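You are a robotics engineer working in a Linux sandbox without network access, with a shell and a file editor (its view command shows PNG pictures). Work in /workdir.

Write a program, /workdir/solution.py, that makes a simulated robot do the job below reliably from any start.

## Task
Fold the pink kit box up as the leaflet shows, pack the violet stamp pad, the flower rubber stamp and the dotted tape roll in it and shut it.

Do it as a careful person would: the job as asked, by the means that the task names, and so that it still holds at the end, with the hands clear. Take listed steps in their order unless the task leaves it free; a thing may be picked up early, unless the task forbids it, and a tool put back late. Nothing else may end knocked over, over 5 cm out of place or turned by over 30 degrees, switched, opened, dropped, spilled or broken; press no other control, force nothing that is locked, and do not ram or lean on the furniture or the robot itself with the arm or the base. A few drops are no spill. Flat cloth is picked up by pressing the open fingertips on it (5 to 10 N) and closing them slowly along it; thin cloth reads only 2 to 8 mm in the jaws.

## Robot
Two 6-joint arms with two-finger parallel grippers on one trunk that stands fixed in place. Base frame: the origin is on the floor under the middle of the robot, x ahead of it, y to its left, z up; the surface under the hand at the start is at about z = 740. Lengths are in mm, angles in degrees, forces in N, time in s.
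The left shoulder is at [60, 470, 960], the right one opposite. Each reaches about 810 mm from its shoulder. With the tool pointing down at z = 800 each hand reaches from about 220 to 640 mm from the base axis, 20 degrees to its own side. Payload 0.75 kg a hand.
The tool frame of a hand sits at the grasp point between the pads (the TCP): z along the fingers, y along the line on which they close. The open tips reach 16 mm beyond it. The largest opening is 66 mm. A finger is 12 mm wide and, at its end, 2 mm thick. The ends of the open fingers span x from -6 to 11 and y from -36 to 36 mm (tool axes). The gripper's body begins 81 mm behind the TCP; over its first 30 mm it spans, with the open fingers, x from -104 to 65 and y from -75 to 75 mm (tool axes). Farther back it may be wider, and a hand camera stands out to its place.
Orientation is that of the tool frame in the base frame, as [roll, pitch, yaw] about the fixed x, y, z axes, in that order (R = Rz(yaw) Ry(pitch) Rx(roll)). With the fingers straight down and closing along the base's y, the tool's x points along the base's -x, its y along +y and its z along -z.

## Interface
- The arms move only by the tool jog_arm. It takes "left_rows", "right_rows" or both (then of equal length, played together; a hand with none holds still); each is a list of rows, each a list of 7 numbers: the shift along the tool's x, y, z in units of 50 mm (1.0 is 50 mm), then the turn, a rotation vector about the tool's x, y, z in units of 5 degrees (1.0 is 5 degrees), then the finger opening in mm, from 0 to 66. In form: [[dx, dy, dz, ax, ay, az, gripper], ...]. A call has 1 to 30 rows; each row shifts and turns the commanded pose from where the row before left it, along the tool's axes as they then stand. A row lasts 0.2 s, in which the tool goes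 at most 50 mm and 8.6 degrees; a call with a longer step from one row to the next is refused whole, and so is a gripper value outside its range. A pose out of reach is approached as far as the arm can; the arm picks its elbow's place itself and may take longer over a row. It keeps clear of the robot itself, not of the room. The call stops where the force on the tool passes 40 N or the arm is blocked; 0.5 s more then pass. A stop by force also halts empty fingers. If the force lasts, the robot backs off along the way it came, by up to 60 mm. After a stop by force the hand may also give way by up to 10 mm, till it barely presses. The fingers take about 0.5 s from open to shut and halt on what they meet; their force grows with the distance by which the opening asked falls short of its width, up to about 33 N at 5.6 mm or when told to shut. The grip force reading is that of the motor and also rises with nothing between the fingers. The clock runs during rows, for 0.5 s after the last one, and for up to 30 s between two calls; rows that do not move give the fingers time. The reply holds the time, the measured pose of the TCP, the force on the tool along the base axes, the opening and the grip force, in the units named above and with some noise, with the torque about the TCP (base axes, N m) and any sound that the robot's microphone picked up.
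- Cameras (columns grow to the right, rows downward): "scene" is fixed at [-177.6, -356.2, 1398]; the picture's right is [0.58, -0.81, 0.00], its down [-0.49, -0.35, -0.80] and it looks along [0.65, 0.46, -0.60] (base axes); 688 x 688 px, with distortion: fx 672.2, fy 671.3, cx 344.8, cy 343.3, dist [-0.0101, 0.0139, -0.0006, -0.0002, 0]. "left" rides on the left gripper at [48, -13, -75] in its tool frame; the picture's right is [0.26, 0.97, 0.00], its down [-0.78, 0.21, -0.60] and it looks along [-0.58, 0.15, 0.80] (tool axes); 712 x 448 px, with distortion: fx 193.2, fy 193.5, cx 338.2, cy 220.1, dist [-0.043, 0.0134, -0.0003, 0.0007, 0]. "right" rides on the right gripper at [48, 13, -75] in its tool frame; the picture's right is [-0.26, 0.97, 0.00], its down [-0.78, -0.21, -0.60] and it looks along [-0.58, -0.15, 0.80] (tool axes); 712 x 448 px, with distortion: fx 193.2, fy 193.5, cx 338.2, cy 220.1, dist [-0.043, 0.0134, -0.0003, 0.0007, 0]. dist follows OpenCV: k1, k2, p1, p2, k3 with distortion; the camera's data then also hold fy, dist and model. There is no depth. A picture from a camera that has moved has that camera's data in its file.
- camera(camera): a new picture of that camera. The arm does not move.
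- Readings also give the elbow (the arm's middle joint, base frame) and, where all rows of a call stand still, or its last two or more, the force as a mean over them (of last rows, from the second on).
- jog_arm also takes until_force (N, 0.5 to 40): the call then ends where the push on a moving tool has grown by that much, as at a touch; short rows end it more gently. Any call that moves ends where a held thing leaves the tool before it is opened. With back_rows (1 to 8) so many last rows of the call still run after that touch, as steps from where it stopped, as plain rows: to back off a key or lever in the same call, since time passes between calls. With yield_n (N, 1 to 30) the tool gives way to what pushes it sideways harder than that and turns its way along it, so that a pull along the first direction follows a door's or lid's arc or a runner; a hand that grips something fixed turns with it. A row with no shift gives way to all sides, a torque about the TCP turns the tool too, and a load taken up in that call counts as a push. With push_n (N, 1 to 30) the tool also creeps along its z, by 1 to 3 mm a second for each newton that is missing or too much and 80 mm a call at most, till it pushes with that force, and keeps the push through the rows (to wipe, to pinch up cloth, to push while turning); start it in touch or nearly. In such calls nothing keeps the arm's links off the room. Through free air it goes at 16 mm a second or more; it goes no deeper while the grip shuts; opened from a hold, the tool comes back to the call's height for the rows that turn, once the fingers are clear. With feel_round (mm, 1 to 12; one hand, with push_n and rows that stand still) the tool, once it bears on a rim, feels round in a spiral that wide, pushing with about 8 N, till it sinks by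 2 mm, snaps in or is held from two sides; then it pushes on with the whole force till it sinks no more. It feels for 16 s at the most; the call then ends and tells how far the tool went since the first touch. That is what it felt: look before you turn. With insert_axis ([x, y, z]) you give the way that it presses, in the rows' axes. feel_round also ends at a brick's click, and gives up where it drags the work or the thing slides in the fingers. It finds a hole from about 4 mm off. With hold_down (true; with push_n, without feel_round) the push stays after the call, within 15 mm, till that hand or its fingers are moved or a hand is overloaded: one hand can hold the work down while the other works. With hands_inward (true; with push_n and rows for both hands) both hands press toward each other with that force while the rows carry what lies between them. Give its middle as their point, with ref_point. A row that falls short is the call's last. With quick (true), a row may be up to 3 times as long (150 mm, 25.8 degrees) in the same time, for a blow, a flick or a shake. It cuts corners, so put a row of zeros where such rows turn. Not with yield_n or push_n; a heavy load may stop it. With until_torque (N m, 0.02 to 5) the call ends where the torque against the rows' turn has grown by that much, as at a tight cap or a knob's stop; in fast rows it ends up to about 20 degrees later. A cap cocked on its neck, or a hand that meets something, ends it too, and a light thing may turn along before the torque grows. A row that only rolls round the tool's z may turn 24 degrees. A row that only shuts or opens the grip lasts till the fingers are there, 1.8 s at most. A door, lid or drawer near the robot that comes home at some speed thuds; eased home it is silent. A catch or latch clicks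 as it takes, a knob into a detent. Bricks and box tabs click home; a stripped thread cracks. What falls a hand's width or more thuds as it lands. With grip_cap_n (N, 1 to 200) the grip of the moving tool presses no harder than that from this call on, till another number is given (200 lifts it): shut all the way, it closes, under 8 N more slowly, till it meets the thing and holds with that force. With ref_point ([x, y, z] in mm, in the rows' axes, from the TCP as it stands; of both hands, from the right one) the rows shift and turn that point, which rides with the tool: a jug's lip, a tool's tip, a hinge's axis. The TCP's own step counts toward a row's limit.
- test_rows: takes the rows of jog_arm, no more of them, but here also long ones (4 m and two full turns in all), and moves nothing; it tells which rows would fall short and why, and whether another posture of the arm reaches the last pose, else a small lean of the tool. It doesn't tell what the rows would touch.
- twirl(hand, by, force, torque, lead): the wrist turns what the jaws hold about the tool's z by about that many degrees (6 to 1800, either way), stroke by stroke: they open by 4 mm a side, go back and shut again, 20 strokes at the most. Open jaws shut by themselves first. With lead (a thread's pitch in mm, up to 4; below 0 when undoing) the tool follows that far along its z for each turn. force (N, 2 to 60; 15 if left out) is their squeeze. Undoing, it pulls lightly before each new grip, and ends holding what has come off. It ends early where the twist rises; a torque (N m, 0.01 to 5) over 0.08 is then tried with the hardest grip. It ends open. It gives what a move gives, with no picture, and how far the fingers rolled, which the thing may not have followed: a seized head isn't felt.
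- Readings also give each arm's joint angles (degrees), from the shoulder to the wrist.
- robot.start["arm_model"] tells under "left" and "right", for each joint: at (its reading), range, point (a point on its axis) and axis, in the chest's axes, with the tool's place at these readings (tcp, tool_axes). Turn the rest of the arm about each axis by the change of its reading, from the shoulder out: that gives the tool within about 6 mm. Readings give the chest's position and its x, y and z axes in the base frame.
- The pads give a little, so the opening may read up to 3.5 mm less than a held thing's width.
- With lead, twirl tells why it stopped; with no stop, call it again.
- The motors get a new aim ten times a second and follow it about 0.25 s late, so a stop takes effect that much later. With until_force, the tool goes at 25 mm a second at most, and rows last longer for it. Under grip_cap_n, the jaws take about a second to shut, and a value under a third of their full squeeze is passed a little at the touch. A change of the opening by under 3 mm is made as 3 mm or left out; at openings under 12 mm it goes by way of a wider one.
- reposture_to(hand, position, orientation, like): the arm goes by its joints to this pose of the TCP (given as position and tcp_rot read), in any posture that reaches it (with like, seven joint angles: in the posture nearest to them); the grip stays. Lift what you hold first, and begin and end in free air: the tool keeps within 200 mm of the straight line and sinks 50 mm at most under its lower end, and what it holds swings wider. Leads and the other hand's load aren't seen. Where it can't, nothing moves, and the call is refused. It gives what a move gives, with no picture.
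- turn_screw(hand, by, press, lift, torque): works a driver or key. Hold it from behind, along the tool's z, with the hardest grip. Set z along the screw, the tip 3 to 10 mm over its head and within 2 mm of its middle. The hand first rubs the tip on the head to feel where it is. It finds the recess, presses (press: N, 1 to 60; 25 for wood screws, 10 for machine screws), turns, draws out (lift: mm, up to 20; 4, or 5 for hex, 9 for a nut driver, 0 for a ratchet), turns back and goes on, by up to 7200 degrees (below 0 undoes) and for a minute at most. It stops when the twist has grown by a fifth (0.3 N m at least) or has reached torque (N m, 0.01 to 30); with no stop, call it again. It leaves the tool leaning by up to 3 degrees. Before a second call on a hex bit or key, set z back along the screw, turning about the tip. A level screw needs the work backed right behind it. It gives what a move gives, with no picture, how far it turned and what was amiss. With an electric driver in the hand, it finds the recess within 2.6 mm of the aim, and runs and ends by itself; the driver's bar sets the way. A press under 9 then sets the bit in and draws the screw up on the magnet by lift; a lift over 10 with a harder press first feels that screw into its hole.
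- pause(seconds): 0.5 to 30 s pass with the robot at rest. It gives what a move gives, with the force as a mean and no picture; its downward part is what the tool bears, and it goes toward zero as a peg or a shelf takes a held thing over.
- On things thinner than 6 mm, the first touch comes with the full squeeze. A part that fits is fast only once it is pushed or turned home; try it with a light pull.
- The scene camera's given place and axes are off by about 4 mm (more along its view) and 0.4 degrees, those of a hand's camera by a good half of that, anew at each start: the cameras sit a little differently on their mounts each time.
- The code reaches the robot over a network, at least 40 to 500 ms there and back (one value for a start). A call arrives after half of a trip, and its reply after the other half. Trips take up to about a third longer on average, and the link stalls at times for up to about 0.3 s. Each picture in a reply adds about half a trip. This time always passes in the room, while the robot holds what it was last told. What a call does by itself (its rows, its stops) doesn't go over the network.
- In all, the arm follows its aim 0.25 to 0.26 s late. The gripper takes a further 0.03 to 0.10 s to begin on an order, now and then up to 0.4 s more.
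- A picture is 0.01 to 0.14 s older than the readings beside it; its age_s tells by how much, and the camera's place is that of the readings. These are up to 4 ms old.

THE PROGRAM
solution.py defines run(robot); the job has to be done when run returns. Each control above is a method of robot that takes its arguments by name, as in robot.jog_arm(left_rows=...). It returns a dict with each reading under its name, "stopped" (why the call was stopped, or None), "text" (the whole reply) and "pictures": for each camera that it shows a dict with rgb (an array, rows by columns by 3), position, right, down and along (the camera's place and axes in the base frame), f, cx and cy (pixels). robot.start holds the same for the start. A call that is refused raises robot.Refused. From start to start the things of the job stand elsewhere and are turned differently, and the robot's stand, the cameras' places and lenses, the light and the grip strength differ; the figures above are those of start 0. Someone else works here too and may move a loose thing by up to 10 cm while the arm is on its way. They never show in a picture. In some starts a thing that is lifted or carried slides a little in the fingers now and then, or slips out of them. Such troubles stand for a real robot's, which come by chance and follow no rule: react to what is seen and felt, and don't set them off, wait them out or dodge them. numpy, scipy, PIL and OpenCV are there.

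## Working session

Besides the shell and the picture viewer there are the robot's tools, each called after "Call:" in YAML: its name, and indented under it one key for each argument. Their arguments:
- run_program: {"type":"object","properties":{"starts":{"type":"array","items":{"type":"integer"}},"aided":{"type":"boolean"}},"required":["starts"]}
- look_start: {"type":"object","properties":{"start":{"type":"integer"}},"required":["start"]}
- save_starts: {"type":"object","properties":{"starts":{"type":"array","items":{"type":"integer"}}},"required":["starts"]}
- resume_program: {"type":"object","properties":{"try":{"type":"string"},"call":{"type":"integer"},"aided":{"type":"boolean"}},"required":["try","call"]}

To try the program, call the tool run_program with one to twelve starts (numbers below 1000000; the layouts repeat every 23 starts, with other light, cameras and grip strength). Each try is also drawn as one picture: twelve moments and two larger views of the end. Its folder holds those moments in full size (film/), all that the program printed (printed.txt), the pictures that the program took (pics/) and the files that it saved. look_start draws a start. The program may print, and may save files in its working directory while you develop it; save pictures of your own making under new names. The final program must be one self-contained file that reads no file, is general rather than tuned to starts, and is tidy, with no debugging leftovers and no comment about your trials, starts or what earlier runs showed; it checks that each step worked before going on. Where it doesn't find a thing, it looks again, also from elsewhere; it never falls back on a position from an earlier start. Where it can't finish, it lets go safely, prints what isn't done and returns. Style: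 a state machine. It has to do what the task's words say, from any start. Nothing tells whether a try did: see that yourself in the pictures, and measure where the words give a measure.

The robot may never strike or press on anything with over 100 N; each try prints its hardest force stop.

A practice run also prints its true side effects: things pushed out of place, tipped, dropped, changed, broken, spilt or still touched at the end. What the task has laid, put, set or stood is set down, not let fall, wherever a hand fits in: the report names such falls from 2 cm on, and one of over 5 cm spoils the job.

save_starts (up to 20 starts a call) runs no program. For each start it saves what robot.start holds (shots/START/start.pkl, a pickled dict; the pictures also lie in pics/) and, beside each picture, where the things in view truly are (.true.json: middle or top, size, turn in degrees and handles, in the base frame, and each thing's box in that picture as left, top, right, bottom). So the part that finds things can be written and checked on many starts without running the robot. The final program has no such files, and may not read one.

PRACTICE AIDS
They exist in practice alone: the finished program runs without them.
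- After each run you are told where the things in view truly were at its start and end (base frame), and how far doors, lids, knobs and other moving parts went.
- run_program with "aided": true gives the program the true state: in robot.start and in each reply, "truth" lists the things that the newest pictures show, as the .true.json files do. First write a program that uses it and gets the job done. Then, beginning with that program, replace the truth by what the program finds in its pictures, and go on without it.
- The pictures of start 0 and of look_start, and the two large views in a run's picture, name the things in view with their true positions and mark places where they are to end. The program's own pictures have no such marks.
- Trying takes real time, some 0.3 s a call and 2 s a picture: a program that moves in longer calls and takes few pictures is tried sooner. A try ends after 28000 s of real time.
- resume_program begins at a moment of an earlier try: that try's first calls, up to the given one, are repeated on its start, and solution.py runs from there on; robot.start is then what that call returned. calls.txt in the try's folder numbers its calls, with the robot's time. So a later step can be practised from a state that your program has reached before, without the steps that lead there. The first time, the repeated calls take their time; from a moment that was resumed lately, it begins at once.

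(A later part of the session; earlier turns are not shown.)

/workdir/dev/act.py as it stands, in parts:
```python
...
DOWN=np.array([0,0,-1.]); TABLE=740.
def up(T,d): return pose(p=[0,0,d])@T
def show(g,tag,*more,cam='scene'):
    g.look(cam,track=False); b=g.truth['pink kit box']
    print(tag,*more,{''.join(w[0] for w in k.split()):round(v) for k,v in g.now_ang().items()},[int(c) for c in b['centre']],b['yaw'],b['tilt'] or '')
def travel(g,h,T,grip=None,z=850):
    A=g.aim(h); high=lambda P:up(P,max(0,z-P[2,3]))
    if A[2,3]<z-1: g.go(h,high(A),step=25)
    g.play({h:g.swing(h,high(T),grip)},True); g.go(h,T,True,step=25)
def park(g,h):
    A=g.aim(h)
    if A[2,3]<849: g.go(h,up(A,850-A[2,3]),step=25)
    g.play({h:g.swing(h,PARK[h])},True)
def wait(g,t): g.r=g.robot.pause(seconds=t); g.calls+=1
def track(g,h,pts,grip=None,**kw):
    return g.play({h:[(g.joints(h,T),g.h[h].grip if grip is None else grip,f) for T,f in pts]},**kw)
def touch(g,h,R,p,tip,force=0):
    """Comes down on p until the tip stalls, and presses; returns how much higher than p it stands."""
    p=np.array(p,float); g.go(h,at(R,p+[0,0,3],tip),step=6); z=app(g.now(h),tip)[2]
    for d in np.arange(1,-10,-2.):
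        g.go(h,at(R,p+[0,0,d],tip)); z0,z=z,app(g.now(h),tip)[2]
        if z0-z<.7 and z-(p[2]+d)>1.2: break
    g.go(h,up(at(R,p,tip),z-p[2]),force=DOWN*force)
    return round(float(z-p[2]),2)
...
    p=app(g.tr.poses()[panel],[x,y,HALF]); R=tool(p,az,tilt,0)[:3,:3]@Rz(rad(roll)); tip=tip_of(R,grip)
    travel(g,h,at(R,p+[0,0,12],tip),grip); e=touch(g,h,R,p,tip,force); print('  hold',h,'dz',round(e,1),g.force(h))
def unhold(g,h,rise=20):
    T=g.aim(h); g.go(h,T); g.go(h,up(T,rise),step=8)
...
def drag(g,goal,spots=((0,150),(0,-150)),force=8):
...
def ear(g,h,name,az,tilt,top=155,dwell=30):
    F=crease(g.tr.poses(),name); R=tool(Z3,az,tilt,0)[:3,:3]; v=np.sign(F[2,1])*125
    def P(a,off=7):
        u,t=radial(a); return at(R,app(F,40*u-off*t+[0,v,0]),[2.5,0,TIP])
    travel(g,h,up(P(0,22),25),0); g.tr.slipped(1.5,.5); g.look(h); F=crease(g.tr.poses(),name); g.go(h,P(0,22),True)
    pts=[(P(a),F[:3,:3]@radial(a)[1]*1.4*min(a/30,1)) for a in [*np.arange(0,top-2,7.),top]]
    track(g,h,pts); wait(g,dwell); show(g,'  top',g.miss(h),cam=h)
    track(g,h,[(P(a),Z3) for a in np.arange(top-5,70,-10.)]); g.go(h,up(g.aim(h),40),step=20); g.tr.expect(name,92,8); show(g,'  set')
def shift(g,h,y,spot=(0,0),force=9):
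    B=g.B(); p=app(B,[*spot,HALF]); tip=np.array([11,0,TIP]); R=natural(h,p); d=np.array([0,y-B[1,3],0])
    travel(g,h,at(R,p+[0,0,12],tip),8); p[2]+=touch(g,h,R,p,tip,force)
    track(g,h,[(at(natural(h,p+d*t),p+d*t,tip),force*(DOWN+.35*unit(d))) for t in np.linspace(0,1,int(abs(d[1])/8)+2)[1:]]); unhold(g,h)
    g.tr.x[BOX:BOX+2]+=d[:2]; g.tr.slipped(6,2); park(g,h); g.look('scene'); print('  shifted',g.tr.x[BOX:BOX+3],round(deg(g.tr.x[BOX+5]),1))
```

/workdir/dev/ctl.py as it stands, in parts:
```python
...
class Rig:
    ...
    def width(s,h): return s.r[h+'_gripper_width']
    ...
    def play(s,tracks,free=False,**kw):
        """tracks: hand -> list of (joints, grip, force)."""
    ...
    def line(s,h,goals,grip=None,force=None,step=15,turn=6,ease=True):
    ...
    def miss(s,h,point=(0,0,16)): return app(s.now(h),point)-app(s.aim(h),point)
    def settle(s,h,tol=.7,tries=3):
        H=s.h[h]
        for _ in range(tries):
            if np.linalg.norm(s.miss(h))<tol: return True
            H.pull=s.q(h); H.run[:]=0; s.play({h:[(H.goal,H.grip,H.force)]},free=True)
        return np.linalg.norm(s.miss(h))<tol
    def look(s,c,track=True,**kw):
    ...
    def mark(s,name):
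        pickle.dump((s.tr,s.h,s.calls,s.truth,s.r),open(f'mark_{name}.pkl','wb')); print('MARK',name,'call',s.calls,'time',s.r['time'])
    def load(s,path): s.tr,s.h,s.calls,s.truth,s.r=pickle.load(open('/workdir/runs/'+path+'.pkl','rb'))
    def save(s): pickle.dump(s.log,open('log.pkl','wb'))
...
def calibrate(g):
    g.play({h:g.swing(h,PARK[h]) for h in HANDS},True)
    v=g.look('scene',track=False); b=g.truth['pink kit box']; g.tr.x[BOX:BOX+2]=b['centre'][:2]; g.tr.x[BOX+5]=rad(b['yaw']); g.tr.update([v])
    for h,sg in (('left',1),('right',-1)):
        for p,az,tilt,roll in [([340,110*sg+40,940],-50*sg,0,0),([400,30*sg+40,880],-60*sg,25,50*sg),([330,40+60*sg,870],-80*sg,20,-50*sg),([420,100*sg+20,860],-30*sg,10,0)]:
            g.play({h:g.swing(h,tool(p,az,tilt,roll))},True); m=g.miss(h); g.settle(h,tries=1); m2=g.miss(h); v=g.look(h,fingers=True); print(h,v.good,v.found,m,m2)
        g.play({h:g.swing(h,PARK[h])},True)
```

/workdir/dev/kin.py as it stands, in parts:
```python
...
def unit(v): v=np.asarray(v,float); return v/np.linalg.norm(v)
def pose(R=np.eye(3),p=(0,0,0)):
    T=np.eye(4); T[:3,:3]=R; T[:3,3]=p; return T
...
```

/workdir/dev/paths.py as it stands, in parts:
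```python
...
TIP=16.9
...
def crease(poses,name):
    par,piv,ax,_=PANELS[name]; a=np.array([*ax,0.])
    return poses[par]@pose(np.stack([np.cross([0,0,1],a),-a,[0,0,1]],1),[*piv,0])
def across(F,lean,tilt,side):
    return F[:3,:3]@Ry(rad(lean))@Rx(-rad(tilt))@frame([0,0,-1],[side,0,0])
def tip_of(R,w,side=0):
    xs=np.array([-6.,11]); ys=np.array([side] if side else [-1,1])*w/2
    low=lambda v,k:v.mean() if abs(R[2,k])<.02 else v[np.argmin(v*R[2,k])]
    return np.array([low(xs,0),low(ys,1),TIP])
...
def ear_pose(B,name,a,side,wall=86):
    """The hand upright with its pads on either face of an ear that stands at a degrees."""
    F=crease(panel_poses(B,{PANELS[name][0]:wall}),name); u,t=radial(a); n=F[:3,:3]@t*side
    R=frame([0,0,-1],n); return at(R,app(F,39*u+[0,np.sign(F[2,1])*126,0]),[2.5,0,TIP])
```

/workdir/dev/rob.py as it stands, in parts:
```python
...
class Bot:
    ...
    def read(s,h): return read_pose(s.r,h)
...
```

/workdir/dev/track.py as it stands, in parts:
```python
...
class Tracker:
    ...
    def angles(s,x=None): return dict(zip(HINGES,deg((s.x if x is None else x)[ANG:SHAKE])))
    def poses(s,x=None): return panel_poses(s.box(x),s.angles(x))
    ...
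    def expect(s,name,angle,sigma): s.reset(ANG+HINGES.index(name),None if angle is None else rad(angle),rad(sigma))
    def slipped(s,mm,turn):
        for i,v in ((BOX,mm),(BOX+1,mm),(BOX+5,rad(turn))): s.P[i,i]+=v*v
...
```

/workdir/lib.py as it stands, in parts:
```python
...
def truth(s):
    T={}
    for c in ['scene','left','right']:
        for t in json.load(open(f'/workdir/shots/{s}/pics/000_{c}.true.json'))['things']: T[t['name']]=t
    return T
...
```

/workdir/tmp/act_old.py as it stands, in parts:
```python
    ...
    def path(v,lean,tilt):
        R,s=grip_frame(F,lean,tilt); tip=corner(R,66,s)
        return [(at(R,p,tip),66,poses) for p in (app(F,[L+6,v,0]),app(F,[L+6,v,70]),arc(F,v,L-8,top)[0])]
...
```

```bash
cd /workdir && cat dev/ctl.py dev/plan.py dev/paths.py
```

```text
from track import *
import os
np.set_printoptions(precision=1,suppress=True,linewidth=200)
KP=np.array([73,276,260,62,100,60.])
HANDS=('left','right'); Z3=np.zeros(3)
def tool(p,az,tilt,roll): return pose(Rz(rad(az))@Ry(rad(90-tilt))@Rx(rad(roll))@TOOL0,p)
def at(R,p,point): return pose(R,np.asarray(p,float)-R@np.asarray(point,float))
def slack(q,way):
    """How far the command has to lead a joint that moves the given way."""
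    out=UP[0]*np.cos(q[1])+UP[1]*np.sin(q[1])
    return rad(np.array([.22,.36+.0017*abs(out),.48,.13,.13,.13])*way+[0,-.1-.0007*out,-.07,0,0,0])
class Hand:
    def __init__(s,name,r):
        s.name=name; s.cmd=read_pose(r,name); s.goal=read_q(r,name); s.pull=s.goal.copy(); s.way=np.zeros(6); s.run=np.zeros(6)
        s.grip=float(np.clip(r[name+'_gripper_width'],0,66)); s.force=Z3
class Rig:
    def __init__(s,robot):
        s.robot=robot; s.r=robot.start; s.tr=Tracker(); s.h={h:Hand(h,s.r) for h in HANDS}; s.truth={}; s.log=[]; s.calls=0; s.nviews=0
    def q(s,h):
        q=read_q(s.r,h); p=ik(h,read_pose(s.r,h),q); return p if p is not None and np.abs(p-q).max()<.005 else q
    def now(s,h): return s.tr.true_pose(h,read_q(s.r,h),read_pose(s.r,h))
    def aim(s,h): return fk(h,s.h[h].goal+s.tr.offsets(h))
    def force(s,h): return np.array(s.r.get(h+'_mean force',s.r[h+'_ft_force']))
    def width(s,h): return s.r[h+'_gripper_width']
    def joints(s,h,T,near=None):
        S=ik_all(h,T)
        if not S or S[0][4]<rad(6): raise ValueError(f'{h} cannot reach {T[:3,3]}')
        return S[0]-s.tr.offsets(h)
    def play(s,tracks,free=False,**kw):
        """tracks: hand -> list of (joints, grip, force)."""
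        n=max(len(t) for t in tracks.values()); rows={}
        for h,t in tracks.items():
            H=s.h[h]; out=[]
            for q,g,F in list(t)+[t[-1]]*(n-len(t)):
                H.goal=q; H.grip=g; H.force=np.asarray(F,float)
                Jv=jac(h,q); Jv=Jv[:3]+np.cross(Jv[3:].T,fk(h,q)[:3,2]*16).T; c=q+Jv.T@H.force/1000/KP
                d=c-H.pull; moved=np.abs(d)>rad(.04); way=np.where(moved,np.sign(d),H.way)
                H.run=np.where(way==H.way,H.run,0)+np.abs(d)*moved; H.way=way; H.pull=np.where(moved,c,H.pull)
                out.append((fk(h,c+slack(q,way)),g))
            rows[h]=out
        seq=[]; prev={h:s.h[h].cmd for h in rows}
        for i in range(n):
            k=1
            for h in rows:
                D=inv(prev[h])@rows[h][i][0]; k=max(k,int(np.linalg.norm(D[:3,3])/49)+1,int(deg(np.linalg.norm(logr(D[:3,:3])))/8.4)+1)
            for j in range(k): seq.append({h:(lerp(prev[h],rows[h][i][0],(j+1)/k),rows[h][i][1]) for h in rows})
            prev={h:rows[h][i][0] for h in rows}
        for i in range(0,len(seq),30):
            args={}
            for h in rows:
                H=s.h[h]; args[h+'_rows']=[]
                for st in seq[i:i+30]:
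                    T,g=st[h]; D=inv(H.cmd)@T; H.cmd=T; args[h+'_rows'].append([*map(float,D[:3,3]/50),*map(float,deg(logr(D[:3,:3]))/5),float(g)])
            s.r=s.robot.jog_arm(**args,**kw); s.calls+=1
            s.log.append(dict(r={k:v for k,v in s.r.items() if k not in('pictures','truth')},h={h:dict(s.h[h].__dict__) for h in HANDS}))
            for k,v in s.r.items():
                if 'sound' in k or 'hear' in k: print('   SOUND',s.calls,k,v)
            if s.r['stopped']:
                print('   STOPPED',s.calls,s.r['stopped'][:100])
                for h in rows: H=s.h[h]; H.cmd=read_pose(s.r,h); H.goal=s.q(h); H.pull=H.goal.copy(); H.way[:]=0; H.run[:]=0
                return False
        for h in rows:
            if np.linalg.norm(s.miss(h))>35: raise ValueError(f'{h} lost {s.miss(h)} {s.r["text"][:200]}')
            if free: s.learn(h)
        return True
    def learn(s,h,gain=.8):
        """After a move through free air: put the joints' miss down to our record of the commanded pose."""
        H=s.h[h]; q=ik(h,read_pose(s.r,h),H.goal); q=read_q(s.r,h) if q is None else q
        e=H.goal-q
        if np.abs(e[[3,5]]).max()>rad(.8): e[[3,5]]=e[[3,5]].sum()/2*np.cos(q[4])
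        e=np.where(H.run>rad(.1),e,0); D=inv(fk(h,H.goal))@fk(h,H.goal-gain*e); H.cmd=H.cmd@D; H.pull=H.pull-gain*e
    def line(s,h,goals,grip=None,force=None,step=15,turn=6,ease=True):
        H=s.h[h]; A=s.aim(h); q=H.goal; out=[]; goals=goals if isinstance(goals,list) else [goals]
        for k,B in enumerate(goals):
            d=np.linalg.norm(A[:3,3]-B[:3,3]); n=int(np.ceil(max(d/step,deg(np.linalg.norm(logr(A[:3,:3].T@B[:3,:3])))/turn,1)))
            ts=[(i+1)/n for i in range(n)]
            if ease and k==len(goals)-1 and d/n>5: ts.insert(-1,1-.3/n)
            for t in ts: q=s.joints(h,lerp(A,B,t),q); out.append((q,H.grip if grip is None else grip,Z3 if force is None else force))
            A=B
        return out
    def swing(s,h,T,grip=None):
        H=s.h[h]; q=s.joints(h,T); n=max(1,int(np.ceil((np.abs(q-H.goal)/rad([3,3,3,6,6,7])).max())))
        return [(H.goal+(q-H.goal)*t/n,H.grip if grip is None else grip,Z3) for t in [*range(1,n),n-.4,n-.1,n]]
    def go(s,h,goals,free=False,**kw): return s.play({h:s.line(h,goals,**kw)},free)
    def miss(s,h,point=(0,0,16)): return app(s.now(h),point)-app(s.aim(h),point)
    def settle(s,h,tol=.7,tries=3):
        H=s.h[h]
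        for _ in range(tries):
            if np.linalg.norm(s.miss(h))<tol: return True
            H.pull=s.q(h); H.run[:]=0; s.play({h:[(H.goal,H.grip,H.force)]},free=True)
        return np.linalg.norm(s.miss(h))<tol
    def look(s,c,track=True,**kw):
        r=s.robot.camera(camera=c); s.calls+=1; v=View(c,r['pictures'][c],s.r); s.nviews+=1
        for t in r.get('truth',[]): s.truth[t['name'].replace('pink kit box ','')]=t
        s.log.append(dict(cam=c,pic=v.pic,truth=r.get('truth'),r={k:v for k,v in s.r.items() if k not in('pictures','truth')},x=s.tr.x.copy(),P=s.tr.P.copy(),call=s.calls))
        if track:
            if c in ARM: s.tr.moved(c,v.q)
            s.tr.update([v],**kw); cv2.imwrite(f'v{s.calls:04d}_{c}.jpg',overlay(s.tr,v))
        else: cv2.imwrite(f'v{s.calls:04d}_{c}.jpg',(255*(v.pic['rgb'][...,::-1]/255.)**.8).astype(np.uint8))
        return v
    def mark(s,name):
        pickle.dump((s.tr,s.h,s.calls,s.truth,s.r),open(f'mark_{name}.pkl','wb')); print('MARK',name,'call',s.calls,'time',s.r['time'])
    def load(s,path): s.tr,s.h,s.calls,s.truth,s.r=pickle.load(open('/workdir/runs/'+path+'.pkl','rb'))
    def save(s): pickle.dump(s.log,open('log.pkl','wb'))
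    def B(s): return s.tr.box()
    def now_ang(s): return {k:t['now'] for k,t in s.truth.items() if abs(t.get('now',0))>.4}
PARK={'left':tool([280,400,1020],-20,0,0),'right':tool([280,-400,1020],20,0,0)}
def calibrate(g):
    g.play({h:g.swing(h,PARK[h]) for h in HANDS},True)
    v=g.look('scene',track=False); b=g.truth['pink kit box']; g.tr.x[BOX:BOX+2]=b['centre'][:2]; g.tr.x[BOX+5]=rad(b['yaw']); g.tr.update([v])
    for h,sg in (('left',1),('right',-1)):
        for p,az,tilt,roll in [([340,110*sg+40,940],-50*sg,0,0),([400,30*sg+40,880],-60*sg,25,50*sg),([330,40+60*sg,870],-80*sg,20,-50*sg),([420,100*sg+20,860],-30*sg,10,0)]:
            g.play({h:g.swing(h,tool(p,az,tilt,roll))},True); m=g.miss(h); g.settle(h,tries=1); m2=g.miss(h); v=g.look(h,fingers=True); print(h,v.good,v.found,m,m2)
        g.play({h:g.swing(h,PARK[h])},True)
from ctl import *
OTHER={'left':'right','right':'left'}
def body(h,w):
    """Spheres (x, y, z, radius) that fill the hand, in tool axes."""
    c=-15 if h=='left' else 15
    S=[(x,y,z,12) for x in (-13,18) for y in (-63,-32,0,32,63) for z in (-93,-105)]+[(55,c,-86,15),(38,c,-98,10)]
    S+=[(x,y,z,15) for x in (-45,-68,-89) for y in (-11,11) for z in (-107,-127)]+[(0,0,z,32) for z in (-135,-165,-200)]
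    S+=[(x,s*(w/2+y),z,r) for s in (-1,1) for x,y,z,r in ((-11,17,-45,12),(9,17,-45,12),(0,20,-68,14),(-5,11,-20,8),(7,11,-20,8))]
    return np.array(S,float)
def spheres(h,q,w):
    T,P,_=fk(h,q,True); S=body(h,w); arm=[[*(P[3]+t*(P[2]-P[3])),36] for t in (.15,.35,.55,.8,1)]
    return np.r_[np.c_[app(T,S[:,:3]),S[:,3]],arm]
def panel_gap(poses,S,skip=()):
    best=np.inf
    for n,T in poses.items():
        if n in skip: continue
        P=np.array(PANELS[n][3]); x=app(inv(T),S[:,:3]); d=np.maximum(np.maximum(P.min(0)-x[:,:2],x[:,:2]-P.max(0)),0)
        best=min(best,(np.sqrt((d*d).sum(1)+x[:,2]**2)-S[:,3]).min()-HALF)
    return best
def room_gap(S):
    x,z,r=S[:,0],S[:,2],S[:,3]
    return min((z-r-740).min(),(np.hypot(np.maximum(x-178,0),np.maximum(z-835,0))-r).min())
def gap(A,B): return (np.linalg.norm(A[:,None,:3]-B[None,:,:3],axis=2)-A[:,None,3]-B[None,:,3]).min()
def posture(h,T):
    S=ik_all(h,T); return S[0] if S else None
def comfort(q):
    """1 or more where the arm is well away from its limits and from a straight wrist or elbow, 0 at the least that works."""
    d=deg(q)
    return min((d[4]-13)/14,(122-d[4])/10,(d[2]-28)/22,(170-d[2])/10,(68-d[1])/8,(125-abs(d[3]))/25,(168-abs(d[5]))/15)
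def rate(g,h,path,avoid=None,why=False):
    """path: list of (pose, opening, panel poses or None)."""
    out=[]
    for T,w,poses in path:
        q=posture(h,T)
        if q is None: return -9
        out.append(comfort(q-g.tr.offsets(h)*[1,1,1,0,1,0]))
        if out[-1]<0 and not why: return out[-1]-1
        S=spheres(h,q,w); out.append((room_gap(S)-1)/8)
        if poses: out.append((panel_gap(poses,S[:-15]) -3)/12)
        if avoid is not None: out.append((gap(S,avoid)-4)/20)
    return np.round(out,1) if why else min(min(out),1)+.02*min(np.mean(out),3)
def choose(g,h,options,path,cost=lambda o:0,avoid=None,tag=''):
    s=[rate(g,h,path(*o),avoid)-cost(o) for o in options]; i=int(np.argmax(s))
    print('  plan',tag,h,options[i],round(s[i],2))
    return options[i],s[i]
def arm_now(g,h): return spheres(h,g.q(h)+g.tr.offsets(h),g.width(h))
from plan import *
from itertools import product
TIP=16.9
EDGE={'right side':49.5,'left side':49.5,'right lid wing':41,'left lid wing':41,'lid flap':41}
def crease(poses,name):
    par,piv,ax,_=PANELS[name]; a=np.array([*ax,0.])
    return poses[par]@pose(np.stack([np.cross([0,0,1],a),-a,[0,0,1]],1),[*piv,0])
def across(F,lean,tilt,side):
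    return F[:3,:3]@Ry(rad(lean))@Rx(-rad(tilt))@frame([0,0,-1],[side,0,0])
def tip_of(R,w,side=0):
    xs=np.array([-6.,11]); ys=np.array([side] if side else [-1,1])*w/2
    low=lambda v,k:v.mean() if abs(R[2,k])<.02 else v[np.argmin(v*R[2,k])]
    return np.array([low(xs,0),low(ys,1),TIP])
def radial(a): a=rad(a); return np.array([np.cos(a),0,np.sin(a)]),np.array([-np.sin(a),0,np.cos(a)])
def sweep_point(L,d,lean,a,v):
    u,t=radial(a); return L*u-HALF*t-d*radial(max(a,84.3-lean))[0]+[0,v,0]
def ear_pose(B,name,a,side,wall=86):
    """The hand upright with its pads on either face of an ear that stands at a degrees."""
    F=crease(panel_poses(B,{PANELS[name][0]:wall}),name); u,t=radial(a); n=F[:3,:3]@t*side
    R=frame([0,0,-1],n); return at(R,app(F,39*u+[0,np.sign(F[2,1])*126,0]),[2.5,0,TIP])
```

```bash
cd /workdir && cat dev/act.py solution.py lib.py mont.py; ls tmp runs
```

```text
from paths import *
DOWN=np.array([0,0,-1.]); TABLE=740.
def up(T,d): return pose(p=[0,0,d])@T
def show(g,tag,*more,cam='scene'):
    g.look(cam,track=False); b=g.truth['pink kit box']
    print(tag,*more,{''.join(w[0] for w in k.split()):round(v) for k,v in g.now_ang().items()},[int(c) for c in b['centre']],b['yaw'],b['tilt'] or '')
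def travel(g,h,T,grip=None,z=850):
    A=g.aim(h); high=lambda P:up(P,max(0,z-P[2,3]))
    if A[2,3]<z-1: g.go(h,high(A),step=25)
    g.play({h:g.swing(h,high(T),grip)},True); g.go(h,T,True,step=25)
def park(g,h):
    A=g.aim(h)
    if A[2,3]<849: g.go(h,up(A,850-A[2,3]),step=25)
    g.play({h:g.swing(h,PARK[h])},True)
def wait(g,t): g.r=g.robot.pause(seconds=t); g.calls+=1
def track(g,h,pts,grip=None,**kw):
    return g.play({h:[(g.joints(h,T),g.h[h].grip if grip is None else grip,f) for T,f in pts]},**kw)
def touch(g,h,R,p,tip,force=0):
    """Comes down on p until the tip stalls, and presses; returns how much higher than p it stands."""
    p=np.array(p,float); g.go(h,at(R,p+[0,0,3],tip),step=6); z=app(g.now(h),tip)[2]
    for d in np.arange(1,-10,-2.):
        g.go(h,at(R,p+[0,0,d],tip)); z0,z=z,app(g.now(h),tip)[2]
        if z0-z<.7 and z-(p[2]+d)>1.2: break
    g.go(h,up(at(R,p,tip),z-p[2]),force=DOWN*force)
    return round(float(z-p[2]),2)
def hold(g,h,panel,x,y,az,tilt,roll=0,force=24,grip=12):
    p=app(g.tr.poses()[panel],[x,y,HALF]); R=tool(p,az,tilt,0)[:3,:3]@Rz(rad(roll)); tip=tip_of(R,grip)
    travel(g,h,at(R,p+[0,0,12],tip),grip); e=touch(g,h,R,p,tip,force); print('  hold',h,'dz',round(e,1),g.force(h))
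def unhold(g,h,rise=20):
    T=g.aim(h); g.go(h,T); g.go(h,up(T,rise),step=8)
def natural(h,p):
    d=p-shoulder(h); return tool(p,deg(np.arctan2(d[1],d[0])),np.clip((np.hypot(d[0],d[1])-480)/5.5,8,42),0)[:3,:3]
def drag(g,goal,spots=((0,150),(0,-150)),force=8):
    B=g.B(); spots=dict(zip(HANDS,sorted(([*s,HALF] for s in spots),key=lambda s:-app(B,s)[1]))); tip=np.array([11,0,TIP]); dz={}
    for h,s in spots.items():
        p=app(B,s); R=natural(h,p); travel(g,h,at(R,p+[0,0,12],tip),8); dz[h]=touch(g,h,R,p,tip,force)
    n=int(max(np.linalg.norm(app(goal,s)-app(B,s)) for s in spots.values())/8)+2; tracks={}
    for h,s in spots.items():
        P=np.array([app(lerp(B,goal,t),s) for t in np.linspace(0,1,n+1)])+[0,0,dz[h]]
        tracks[h]=[(g.joints(h,at(natural(h,p),p,tip)),8,force*(DOWN+.35*unit(p-o))) for o,p in zip(P,P[1:])]
    g.play(tracks); print('  drag',dz,[g.miss(h) for h in HANDS])
    for h in HANDS: unhold(g,h)
    g.tr.x[BOX:BOX+2]=goal[:2,3]; g.tr.x[BOX+5]=np.arctan2(goal[1,0],goal[0,0]); g.tr.slipped(6,2)
def pry(g,h,name,L,inset,v,tilts,side,top=45,press=24,cap=14,dwell=10):
    w=L+inset+5; level=deg(2*HALF/w)-.6; F=crease(g.tr.poses(),name); R=across(F,level,tilts[0],side)
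    x=tip_of(across(F,0,sum(tilts),side),0)[0]; tip=np.array([x,-side*w/2,TIP])
    travel(g,h,at(R,app(F,[-inset,v,15]),tip),w); g.tr.slipped(1.5,.5); g.look(h)
    F=crease(g.tr.poses(),name); R=across(F,level,tilts[0],side); g.go(h,at(R,app(F,[-inset,v,8]),tip),True); g.settle(h,tries=2)
    p=app(F,[-inset,v,HALF]); e=touch(g,h,R,p,tip,12); p[2]+=e
    def step(lean,force=press):
        a=rad(max(-lean,0)); span=inset*np.cos(a)+np.sqrt(L*L-(inset*np.sin(a))**2)
        R=across(F,lean,tilts[0]+(tilts[1]-tilts[0])*max(-lean,0)/top,side); return at(R,p,[x,-side*span/2,TIP]),DOWN*force
    track(g,h,[step(l,12) for l in [level]*4+list(np.linspace(level,-1.5,16))],L-8,grip_cap_n=cap)
    u=lambda:app(inv(F)@g.now(h),[[x,k*side*g.width(h)/2,TIP] for k in (-1,1)]).ravel()
    print('  dz',e,'grip',g.width(h),g.r[h+'_gripper_force'],u())
    for seg in np.array_split(np.linspace(-3,-top,24),6): track(g,h,[step(l) for l in seg]); g.look(h,track=False); print('   ',g.width(h),g.r[h+'_gripper_force'],u(),g.force(h),g.now_ang())
    wait(g,dwell); show(g,'  top',g.width(h),u()); track(g,h,[step(l,press*k) for l,k in zip(np.linspace(-top,12-top,5),(.8,.6,.4,.3,.2))])
    g.play({h:g.line(h,[up(g.aim(h),d) for d in (1,3,6,9,14,25,40)],grip=w)},grip_cap_n=200); show(g,'  set'); g.tr.expect(name,g.truth.get(name,{}).get('now'),4)
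def sweep(g,h,name,v,lean,tilt,side,top,need=4,push=5,dwell=30):
    L=EDGE[name]; F=crease(g.tr.poses(),name); R=across(F,lean,tilt,side); tip=tip_of(R,66,side)
    travel(g,h,at(R,app(F,[L+6,v,30]),tip),66); g.tr.slipped(1.5,.5); g.look(h); F=crease(g.tr.poses(),name); a0=g.tr.angles()[name]
    d=min(L*np.sin(rad(a0))-3,11); P=lambda a,out=0:at(R,app(F,sweep_point(L,d,lean,a,v)+[out,0,0]),tip); print('  seen',round(a0,1))
    g.go(h,[up(P(a0,6),15),P(a0,5)],True,step=8); pts=[(P(a0,2),Z3),(P(a0),Z3)]
    for a in [*np.arange(a0+3,top-2,4.),top]:
        u,t=radial(a); pts.append((P(a),F[:3,:3]@(t*need*min((a-a0+10)/35,1)-u*push*np.clip((75-a)/30,0,1))))
    track(g,h,pts); wait(g,dwell); show(g,'  top',g.miss(h,tip))
    rest=.75*(top-27); track(g,h,[(P(a),Z3) for a in np.arange(top-5,rest-22,-8.)]); g.go(h,up(g.aim(h),60),step=20); g.tr.expect(name,rest,6); show(g,'  set')
def ear(g,h,name,az,tilt,top=155,dwell=30):
    F=crease(g.tr.poses(),name); R=tool(Z3,az,tilt,0)[:3,:3]; v=np.sign(F[2,1])*125
    def P(a,off=7):
        u,t=radial(a); return at(R,app(F,40*u-off*t+[0,v,0]),[2.5,0,TIP])
    travel(g,h,up(P(0,22),25),0); g.tr.slipped(1.5,.5); g.look(h); F=crease(g.tr.poses(),name); g.go(h,P(0,22),True)
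    pts=[(P(a),F[:3,:3]@radial(a)[1]*1.4*min(a/30,1)) for a in [*np.arange(0,top-2,7.),top]]
    track(g,h,pts); wait(g,dwell); show(g,'  top',g.miss(h),cam=h)
    track(g,h,[(P(a),Z3) for a in np.arange(top-5,70,-10.)]); g.go(h,up(g.aim(h),40),step=20); g.tr.expect(name,92,8); show(g,'  set')
def shift(g,h,y,spot=(0,0),force=9):
    B=g.B(); p=app(B,[*spot,HALF]); tip=np.array([11,0,TIP]); R=natural(h,p); d=np.array([0,y-B[1,3],0])
    travel(g,h,at(R,p+[0,0,12],tip),8); p[2]+=touch(g,h,R,p,tip,force)
    track(g,h,[(at(natural(h,p+d*t),p+d*t,tip),force*(DOWN+.35*unit(d))) for t in np.linspace(0,1,int(abs(d[1])/8)+2)[1:]]); unhold(g,h)
    g.tr.x[BOX:BOX+2]+=d[:2]; g.tr.slipped(6,2); park(g,h); g.look('scene'); print('  shifted',g.tr.x[BOX:BOX+3],round(deg(g.tr.x[BOX+5]),1))
import sys; sys.path.insert(0,'/workdir/dev')
from act import *
def run(robot):
    g=Rig(robot)
    try: work(g)
    finally: g.save()
def trial(g,h,name,L,inset,v,side,off,cap,press):
    w=L+inset+4; level=deg(2*HALF/w)+off; F=crease(g.tr.poses(),name); R=across(F,level,0,side); x=2.5; tip=np.array([x,-side*w/2,TIP])
    if np.linalg.norm(g.aim(h)[:3,3]-app(F,[20,v,30]))>60: travel(g,h,at(R,app(F,[-inset,v,15]),tip),w)
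    else: g.go(h,at(R,app(F,[-inset,v,15]),tip),True,grip=w)
    g.tr.slipped(3,1); g.tr.expect(name,g.truth[name]['now'],2); g.look(h); a0=g.truth[name]['now']
    F=crease(g.tr.poses(),name); R=across(F,level,0,side); g.go(h,at(R,app(F,[-inset,v,8]),tip),True); g.settle(h,tries=1)
    p=app(F,[-inset,v,HALF]); e=touch(g,h,R,p,tip,press); p[2]+=e; f0=g.force(h)[2]
    def step(lean,force=press): return at(across(F,lean,0,side),p,[x,-side*(L+inset)/2,TIP]),DOWN*force
    u=lambda:app(inv(F)@g.now(h),[[x,k*side*g.width(h)/2,TIP] for k in (-1,1)])[:,[0,2]].ravel()
    track(g,h,[step(level)]*6,L-8,grip_cap_n=cap); u1=u(); f1=g.force(h)[2]
    track(g,h,[step(l) for l in np.linspace(level,-.5,16)]); u2=u(); f2=g.force(h)[2]
    track(g,h,[step(l) for l in np.linspace(-1.5,-7,5)]); g.look(h,track=False); a=g.truth[name]['now']
    print(name[:7],off,cap,press,'dz',e,u1,u2,g.width(h),'F',round(f0),round(f1),round(f2),round(g.force(h)[2]),'ang',a0,a)
    track(g,h,[step(l,10) for l in np.linspace(-5,level,4)]); g.play({h:g.line(h,[up(g.aim(h),d) for d in (0,0,3,8,14)],grip=w)},grip_cap_n=200); g.look(h,track=False)
def work(g):
    g.load('027_start4/mark_A')
    for name,v,side in (('right side',45,1),('left side',-45,-1)):
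        for off,cap,press in ((.3,9,24),(1.2,9,24),(-.4,9,24),(.3,6,24),(.3,12,30),(.3,9,24)): trial(g,'left',name,49.5,11,v,side,off,cap,press)
import json,pickle,numpy as np,cv2
def project(cam,P):
    P=np.asarray(P,float); d=P-np.asarray(cam['position'])
    x=d@np.asarray(cam['right']); y=d@np.asarray(cam['down']); z=d@np.asarray(cam['along'])
    z=np.where(z<1,np.nan,z)
    x=x/z;y=y/z;k1,k2,p1,p2,k3=cam['dist']; r2=x*x+y*y
    f=1+k1*r2+k2*r2*r2+k3*r2**3
    xd=x*f+2*p1*x*y+p2*(r2+2*x*x); yd=y*f+p1*(r2+2*y*y)+2*p2*x*y
    return np.stack([cam['f']*xd+cam['cx'],cam['fy']*yd+cam['cy']],-1)
def truth(s):
    T={}
    for c in ['scene','left','right']:
        for t in json.load(open(f'/workdir/shots/{s}/pics/000_{c}.true.json'))['things']: T[t['name']]=t
    return T
def start(s): return pickle.load(open(f'/workdir/shots/{s}/start.pkl','rb'))
def boxpose(T):
    b=T['pink kit box']; c=np.array(b['centre']); y=np.radians(b['yaw'])
    if 'pink kit box lid' in T and 'pink kit box wall top' in T:
        d=np.array(T['pink kit box lid']['centre'])-T['pink kit box wall top']['centre']
        y=np.arctan2(-d[0],d[1])
    return c,y
import sys,glob,cv2,numpy as np
# mont.py cols width files...
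cols=int(sys.argv[1]); w=int(sys.argv[2]); ims=[]
for f in sys.argv[3:]:
    im=cv2.imread(f); h=int(w*448/712); k=min(w/im.shape[1],h/im.shape[0]); im=cv2.resize(im,None,fx=k,fy=k,interpolation=cv2.INTER_AREA if k<1 else cv2.INTER_CUBIC)
    if f.endswith('png'): im=(255*(im/255.)**.75).astype(np.uint8)
    c=np.zeros((h,w,3),np.uint8); c[:im.shape[0],:im.shape[1]]=im[:h,:w]; cv2.putText(c,f.split('/')[-1][:-4],(3,h-5),0,.5,(0,255,255),1); ims.append(c)
while len(ims)%cols: ims.append(0*ims[0])
cv2.imwrite('/workdir/tmp/v.png',np.vstack([np.hstack(ims[i:i+cols]) for i in range(0,len(ims),cols)]))
runs:
003_start14
004_start14
004_start4
005_start14
006_start14
007_start14
008_start14
009_start14
009_start4
010_start14
011_start14
012_start14
013_start14
014_start14
015_start14
016_start14
017_start14
018_start14
019_start14
020_start14
021_start14
022_start4
023_start4
024_start4
025_start4
026_start4
027_start4
028_start4
029_start4

tmp:
a.py
a2.py
act_old.py
b.py
blank.png
blank_raw.png
c.py
cal.pkl
d.py
e.py
f.py
g.py
h.py
i.py
j.py
k.py
l.py
leaf2.png
leaf4.png
leaf5.png
leaf7.png
m.py
m0.png
m1.png
n.py
o.py
s2.py
s3.py
s4.py
s5.py
search.py
t.py
v.png
v14.png
v4.png
```

View /workdir/start0/pics/000_scene.png

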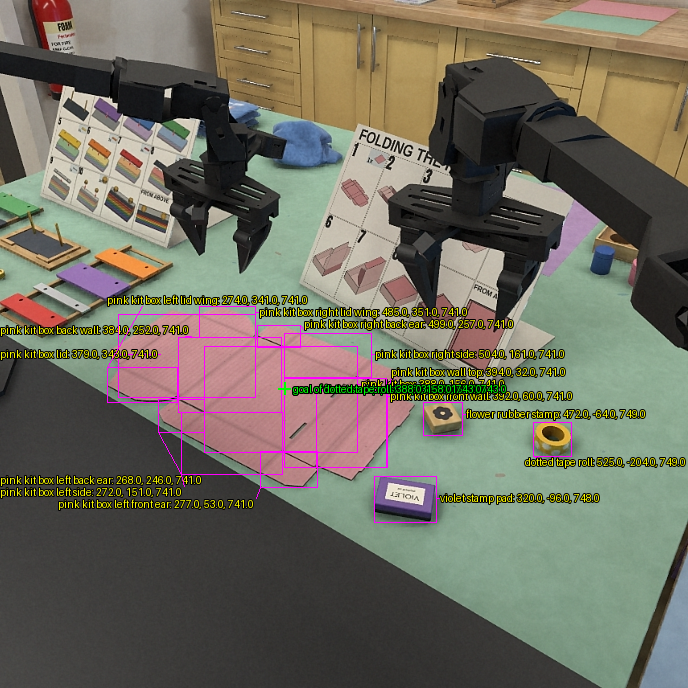

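```bash
cd /workdir && cat tmp/s5.py; python3 -c "
import cv2
for f in ['leaf2','leaf4','leaf5','leaf7']: print(cv2.imread('tmp/'+f+'.png').shape)"; python3 -c "
import json
T=json.load(open('shots/4/pics/000_scene.true.json'))
for t in T['things']: print(json.dumps(t)[:330])"
```

```text
from s3 import *
search.XS=(385,425)
S={'left side':80,'right side':80}
search.YC=110
for name in ('left side','right side'): single(f'pry '+name,options(['left'],O((-45,45)),pryfn(name,{},49.5,11,28)),c,2)
for name,ang in (('right side',{'left side':18}),('left side',{'right side':82})):
    W=options(['left'],list(product((-45,45),(5,10),(-10,0,10,20),(1,-1))),sweepfn(name,ang,133))
    H=options(['right'],hopts('right',list(product((0,30,-30),(-50,)))),holder([{**ang,name:a} for a in (90,133)],'base'))
    pair('sweep '+name,W,H,lambda o:abs(o[2])/100-o[1]/30,n=2)
ang=dict(S)
for name,yc in (('left back ear',110),('right back ear',110),('left front ear',-55),('right front ear',-55)):
    search.YC=yc; hw='left' if 'back' in name else 'right'; hh=OTHER[hw]; sg=-1 if hw=='left' else 1
    fn=lambda B,h,side:[(ear_pose(B,name,a,side),3,panel_poses(B,{**ang,name:a})) for a in np.linspace(0,158,9)]
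    for side in (1,-1): print([None if q is None else int(deg(q[5])) for T,_,_ in fn(pose(p=[425,yc,741.4]),hw,side) for q in [posture(hw,T)]])
    W=options([hw],[(1,),(-1,)],fn); H=options([hh],hopts(hh,list(product((-35,0,35),(50*sg,)))),holder([ang],'base'))
    pair('ear '+name,W,H,lambda o:0,n=2); ang={**ang,name:92}
search.YC=-55; single('pry inner',options(['right'],O((-50,-20,0,20)),pryfn('wall top',ang,54,7,35)),c,3)
(1520, 1320, 3)
(1560, 1512, 3)
(1600, 1320, 3)
(1600, 1320, 3)
{"name": "pink kit box", "centre": [392.0, 9.0, 741.0], "size": [183.0, 143.0, 3.0], "yaw": -3.0, "tilt": 0, "foot_top_z": [740.0, 743.0], "box": [218, 307, 388, 444]}
{"name": "violet stamp pad", "centre": [444.0, -259.0, 748.0], "size": [70.0, 46.0, 17.0], "yaw": 48.0, "tilt": 0, "foot_top_z": [740.0, 757.0], "box": [464, 457, 498, 514]}
{"name": "pink kit box inside", "top": [392.0, 10.0, 743.0], "size": [156.0, 106.0], "yaw": -3.0}
{"name": "flower rubber stamp", "centre": [455.0, -347.0, 749.0], "size": [42.0, 42.0, 19.0], "yaw": 93.0, "tilt": 0, "foot_top_z": [740.0, 759.0], "box": [510, 505, 564, 558]}
{"name": "dotted tape roll", "centre": [534.0, -282.0, 749.0], "size": [45.0, 45.0, 18.0], "yaw": 161.0, "tilt": 0, "foot_top_z": [740.0, 758.0], "box": [519, 436, 560, 475]}
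{"name": "pink kit box inner wall", "centre": [385.0, -143.0, 741.0], "handles": [[385.0, -159.0, 741.0]], "moves": "turns", "axis": [-1.0, 0.04, 0.0], "pivot": [386.0, -119.0, 741.0], "now": -0.0, "shut_open": [90.0, 0.0], "box": [305, 413, 399, 502]}
{"name": "pink kit box left side", "centre": [276.0, 14.0, 741.0], "moves": "turns", "axis": [0.04, 1.0, 0.0], "pivot": [301.0, 13.0, 741.0], "now": 0.0, "shut_open": [90.0, 0.0], "box": [188, 371, 276, 463]}
{"name": "pink kit box back wall", "centre": [396.0, 105.0, 741.0], "moves": "turns", "axis": [1.0, -0.04, 0.0], "pivot": [395.0, 80.0, 741.0], "now": -0.0, "shut_open": [90.0, 0.0], "box": [200, 287, 327, 370]}
{"name": "pink kit box wall top", "centre": [387.0, -115.0, 741.0], "moves": "turns", "axis": [-1.0, 0.04, 0.0], "pivot": [387.0, -112.0, 741.0], "now": -0.0, "shut_open": [90.0, 0.0], "box": [302, 408, 396, 474]}
{"name": "pink kit box left back ear", "centre": [280.0, 109.0, 741.0], "handles": [[291.0, 130.0, 741.0]], "moves": "turns", "axis": [1.0, -0.04, 0.0], "pivot": [278.0, 82.0, 741.0], "now": 0.0, "shut_open": [90.0, 0.0], "box": [175, 346, 217, 388]}
{"name": "pink kit box front wall", "centre": [388.0, -87.0, 741.0], "moves": "turns", "axis": [-1.0, 0.04, 0.0], "pivot": [389.0, -63.0, 741.0], "now": -0.0, "shut_open": [90.0, 0.0], "box": [277, 372, 405, 473]}
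{"name": "pink kit box left front ear", "centre": [272.0, -84.0, 741.0], "handles": [[281.0, -107.0, 741.0]], "moves": "turns", "axis": [-1.0, 0.04, 0.0], "pivot": [272.0, -54.0, 741.0], "now": -0.0, "shut_open": [90.0, 0.0], "box": [244, 443, 301, 493]}
{"name": "pink kit box right side", "centre": [508.0, 4.0, 741.0], "moves": "turns", "axis": [-0.04, -1.0, 0.0], "pivot": [483.0, 5.0, 741.0], "now": 0.0, "shut_open": [90.0, 0.0], "box": [329, 293, 387, 364]}
{"name": "pink kit box right back ear", "centre": [512.0, 99.0, 741.0], "handles": [[509.0, 120.0, 741.0]], "moves": "turns", "axis": [1.0, -0.04, 0.0], "pivot": [512.0, 72.0, 741.0], "now": 0.0, "shut_open": [90.0, 0.0], "box": [309, 274, 354, 307]}
{"name": "pink kit box lid", "centre": [400.0, 196.0, 741.0], "moves": "turns", "axis": [1.0, -0.04, 0.0], "pivot": [397.0, 129.0, 741.0], "now": -0.0, "shut_open": [90.0, 0.0], "box": [156, 241, 305, 345]}
{"name": "pink kit box left lid wing", "centre": [295.0, 203.0, 741.0], "handles": [[281.0, 216.0, 741.0]], "moves": "turns", "axis": [0.04, 1.0, 0.0], "pivot": [313.0, 200.0, 741.0], "now": 0.0, "shut_open": [90.0, 0.0], "box": [139, 291, 201, 346]}
```

```bash
cd /workdir && python3 - <<'E'
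s=open('dev/act.py').read()
a=s.index('def pry('); b=s.index('def sweep(')
new='''def pry(g,h,name,L,inset,v,tilts,side,top=28,press=24,cap=9,dwell=10):
    w=L+inset+4; level=deg(2*HALF/w)+.2; F=crease(g.tr.poses(),name); R=across(F,level,tilts[0],side)
    x=tip_of(across(F,0,sum(tilts),side),0)[0]; tip=np.array([x,-side*w/2,TIP])
    travel(g,h,at(R,app(F,[-inset,v,15]),tip),w); g.tr.slipped(1.5,.5); g.look(h)
    F=crease(g.tr.poses(),name); R=across(F,level,tilts[0],side); g.go(h,at(R,app(F,[-inset,v,8]),tip),True); g.settle(h,tries=2)
    p=app(F,[-inset,v,HALF]); e=touch(g,h,R,p,tip,press); p[2]+=e
    def step(lean,force=press):
        a=rad(max(-lean,0)); span=inset*np.cos(a)+np.sqrt(L*L-(inset*np.sin(a))**2)
        R=across(F,lean,tilts[0]+(tilts[1]-tilts[0])*max(-lean,0)/top,side); return at(R,p,[x,-side*span/2,TIP]),DOWN*force
    track(g,h,[step(l) for l in [level]*6+list(np.linspace(level,-.5,16))],L-8,grip_cap_n=cap); w0=g.width(h)
    track(g,h,[step(l) for l in np.arange(-1.5,-top-.1,-1.4)])
    wait(g,dwell); w1=g.width(h); show(g,'  top',e,w0,w1); track(g,h,[step(l,press*k) for l,k in zip(np.linspace(-top,12-top,5),(.8,.6,.4,.3,.2))])
    g.play({h:g.line(h,[up(g.aim(h),d) for d in (1,3,6,9,14,25,40)],grip=w)},grip_cap_n=200); show(g,'  set'); g.tr.expect(name,g.truth.get(name,{}).get('now'),4)
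'''
s=s[:a]+new+s[b:]
a=s.index('def ear('); b=s.index('def shift(')
new='''def ear(g,h,name,side,top=158,dwell=30,deep=0):
    wall=PANELS[name][0]; P=lambda a,w:up(ear_pose(g.B(),name,a,side,w),-deep); w0=g.tr.angles()[wall]
    travel(g,h,up(P(0,w0),30),24); g.tr.slipped(1.5,.5); g.look(h); w0=g.tr.angles()[wall]; a0=g.tr.angles()[name]
    g.go(h,P(a0,w0),True,step=8); g.play({h:g.line(h,[P(a0,w0)]*3,grip=0)},grip_cap_n=200); show(g,'  grip',w0,g.width(h),cam=h)
    for seg in np.array_split(np.linspace(a0,top,30)[1:],3):
        pts=[(P(a,w0+(86-w0)*min(a/30,1)),Z3) for a in seg]; track(g,h,pts); show(g,'   at',round(seg[-1]),g.miss(h),g.width(h),cam=h)
    wait(g,dwell); track(g,h,[(P(a,86),Z3) for a in np.arange(top-6,85,-7.)])
    g.play({h:g.line(h,[g.aim(h)]*2,grip=20)}); g.go(h,up(g.aim(h),40),step=15); g.tr.expect(name,90,8); show(g,'  set')
def station(g,x,y,spots=((0,150),(0,-150))):
    for k in range(4):
        B=g.B(); yaw=g.tr.x[BOX+5]; d=np.array([x,y])-B[:2,3]; print('  box',B[:2,3],round(deg(yaw),1))
        if np.abs(d).max()<10 and abs(yaw)<rad(3): return
        drag(g,pose(Rz(-.15*yaw),[*(B[:2,3]+d+unit(d)*min(.25*np.linalg.norm(d),10)),B[2,3]]),spots)
        for h in HANDS: park(g,h)
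        g.look('scene')
'''
s=s[:a]+new+s[b:]
open('dev/act.py','w').write(s)
E
cat > solution.py <<'E'
import sys; sys.path.insert(0,'/workdir/dev')
from act import *
def run(robot):
    g=Rig(robot)
    try: work(g)
    finally: g.save()
def work(g):
    calibrate(g); station(g,400,110); g.mark('A')
    pry(g,'left','right side',49.5,11,45,(0,0),1)
    pry(g,'left','left side',49.5,11,-45,(0,0),-1); g.mark('pried')
    hold(g,'right','base',-30,-50,30,30); sweep(g,'left','right side',45,5,10,-1,133); unhold(g,'right')
    hold(g,'right','base',30,-50,90,40); sweep(g,'left','left side',-45,10,0,-1,133); g.mark('sides')
    ear(g,'left','left back ear',-1); g.mark('ear1')
E
```

```text
(no output)
```

Call:
run_program:
  starts: [4]
  aided: true

```text
start 4: the program crashed; ended at 188 s after 85 calls; force stops 0; side effects: none; picture: runs/030_start4/film.png
truly, at the start (base frame, mm): pink kit box middle [392.0, 9.0, 741.0], turned -3.0 degrees; violet stamp pad middle [444.0, -259.0, 748.0], turned 48.0 degrees; pink kit box inside top [392.0, 10.0, 743.0], turned -3.0 degrees; flower rubber stamp middle [455.0, -347.0, 749.0], turned 93.0 degrees; dotted tape roll middle [534.0, -282.0, 749.0], turned 161.0 degrees; pink kit box inner wall middle [385.0, -143.0, 741.0], turned to -0.0 degrees (shut 90.0, open 0.0); pink kit box left side middle [276.0, 14.0, 741.0], turned to 0.0 degrees (shut 90.0, open 0.0); pink kit box back wall middle [396.0, 105.0, 741.0], turned to -0.0 degrees (shut 90.0, open 0.0); pink kit box wall top middle [387.0, -115.0, 741.0], turned to -0.0 degrees (shut 90.0, open 0.0); pink kit box left back ear middle [280.0, 109.0, 741.0], turned to 0.0 degrees (shut 90.0, open 0.0); pink kit box front wall middle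 [388.0, -87.0, 741.0], turned to -0.0 degrees (shut 90.0, open 0.0); pink kit box left front ear middle [272.0, -84.0, 741.0], turned to -0.0 degrees (shut 90.0, open 0.0); pink kit box right side middle [508.0, 4.0, 741.0], turned to 0.0 degrees (shut 90.0, open 0.0); pink kit box right back ear middle [512.0, 99.0, 741.0], turned to 0.0 degrees (shut 90.0, open 0.0); pink kit box lid middle [400.0, 196.0, 741.0], turned to -0.0 degrees (shut 90.0, open 0.0); pink kit box left lid wing middle [295.0, 203.0, 741.0], turned to 0.0 degrees (shut 90.0, open 0.0)
truly, at the end (base frame, mm): pink kit box middle [394.0, 109.0, 742.0], turned 3.0 degrees; violet stamp pad middle [444.0, -259.0, 748.0], turned 48.0 degrees; pink kit box inside top [394.0, 111.0, 743.0], turned 3.0 degrees; flower rubber stamp middle [455.0, -347.0, 749.0], turned 93.0 degrees; dotted tape roll middle [534.0, -282.0, 749.0], turned 161.0 degrees; pink kit box left back ear middle [274.0, 198.0, 749.0], turned to 0.0 degrees (shut 90.0, open 0.0); pink kit box left side middle [279.0, 103.0, 749.0], turned to 17.9 degrees (shut 90.0, open 0.0); pink kit box back wall middle [389.0, 205.0, 742.0], turned to 0.0 degrees (shut 90.0, open 0.0); pink kit box front wall middle [399.0, 13.0, 742.0], turned to 0.1 degrees (shut 90.0, open 0.0); pink kit box wall top middle [401.0, -15.0, 742.0], turned to -0.1 degrees (shut 90.0, open 0.0); pink kit box left lid wing middle [279.0, 293.0, 742.0], turned to 0.0 degrees (shut 90.0, open 0.0); pink kit box inner wall middle [402.0, -43.0, 742.0], turned to 0.1 degrees (shut 90.0, open 0.0); pink kit box right front ear middle [515.0, 18.0, 746.0], turned to 0.0 degrees (shut 90.0, open 0.0); pink kit box lid middle [384.0, 296.0, 742.0], turned to -0.0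 degrees (shut 90.0, open 0.0); pink kit box right side middle [510.0, 115.0, 746.0], turned to 11.4 degrees (shut 90.0, open 0.0); pink kit box left front ear middle [285.0, 5.0, 749.0], turned to 0.0 degrees (shut 90.0, open 0.0)
truly, parts that move: pink kit box inner wall turns from 90 (shut) to 0 (open) degrees: -0 at the start, -0 to 0.1 on the way, 0.1 at the end; pink kit box left side turns from 90 (shut) to 0 (open) degrees: 0 at the start, 0 to 37.2 on the way, 17.9 at the end; pink kit box back wall turns from 90 (shut) to 0 (open) degrees: -0 at the start, -0 to -0 on the way, 0 at the end; pink kit box wall top turns from 90 (shut) to 0 (open) degrees: -0 at the start, -0.1 to -0 on the way, -0.1 at the end; pink kit box left back ear turns from 90 (shut) to 0 (open) degrees: 0 at the start, 0 to 0 on the way, 0 at the end; pink kit box front wall turns from 90 (shut) to 0 (open) degrees: -0 at the start, -0 to 0.1 on the way, 0.1 at the end; pink kit box left front ear turns from 90 (shut) to 0 (open) degrees: -0 at the start, -0 to -0 on the way, 0 at the end; pink kit box right side turns from 90 (shut) to 0 (open) degrees: 0 at the start, 0 to 35.2 on the way, 11.4 at the end
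left 277 281 [-3.9 -2.8  1. ] [-0.6 -1.4  0.4]
left 147 181 [-2.1 -0.7 -1.4] [-0.8  0.2 -1.3]
left 214 252 [0.3 0.5 0.3] [0.3 0.5 0.3]
left 163 167 [-1.  -0.6  0.6] [ 1.2 -0.3  0.5]
right 262 264 [ 0.8  2.4 -3.5] [ 0.4  0.8 -1.4]
right 176 199 [-0.6 -2.  -1.3] [ 0.4  0.5 -0.2]
right 249 252 [-0.8 -1.3 -0.3] [-0.8  0.2  0.6]
right 109 140 [0.1 0.8 1. ] [-1.4  1.  -0.6]
  box [394.5   4.4] -2.7
  drag {'left': 0.5, 'right': -0.49} [array([-0.3,  2.1, -0.3]), array([ 3. , -2.4,  0. ])]
  box [403.9 105.1] 1.7
MARK A call 50 time 100.1
  top 0.64 59.7 41.0 {'rs': 12} [394, 109, 741] 3.0 
  set {'rs': 11} [390, 111, 742] 3.0 
  top 0.25 59.3 56.2 {'ls': 37, 'rs': 11} [391, 109, 741] 3.0 
  set {'ls': 18, 'rs': 11} [394, 109, 742] 3.0 
MARK pried call 84 time 181.7
Traceback (most recent call last):
  File "solution.py", line 5, in run
    try: work(g)
         ~~~~^^^
  File "solution.py", line 11, in work
    hold(g,'right','base',-30,-50,30,30); sweep(g,'left','right side',45,5,10,-1,133); unhold(g,'right')
    ~~~~^^^^^^^^^^^^^^^^^^^^^^^^^^^^^^^^
  File "/workdir/dev/act.py", line 28, in hold
    travel(g,h,at(R,p+[0,0,12],tip),grip); e=touch(g,h,R,p,tip,force); print('  hold',h,'dz',round(e,1),g.force(h))
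    ~~~~~~^^^^^^^^^^^^^^^^^^^^^^^^^^^^^^^
  File "/workdir/dev/act.py", line 10, in travel
    g.play({h:g.swing(h,high(T),grip)},True); g.go(h,T,True,step=25)
    ~~~~~~^^^^^^^^^^^^^^^^^^^^^^^^^^^^^^^^^^
  File "/workdir/dev/ctl.py", line 63, in play
    if np.linalg.norm(s.miss(h))>35: raise ValueError(f'{h} lost {s.miss(h)} {s.r["text"][:200]}')
                                     ^^^^^^^^^^^^^^^^^^^^^^^^^^^^^^^^^^^^^^^^^^^^^^^^^^^^^^^^^^^^^
ValueError: right lost [ 48.  -29.3  16. ] time: 188.0
left_position: [297.2, 176.3, 800.7]
left_tcp_rot: [-162.9, -5.4, 96.3]
left_ft_force: [-0.8, 21.8, -12.4]
left_wrist_torque: [-1.37, 0.51, 0.84]
left_gripper_width: 64.2
left_gripper_forc
```

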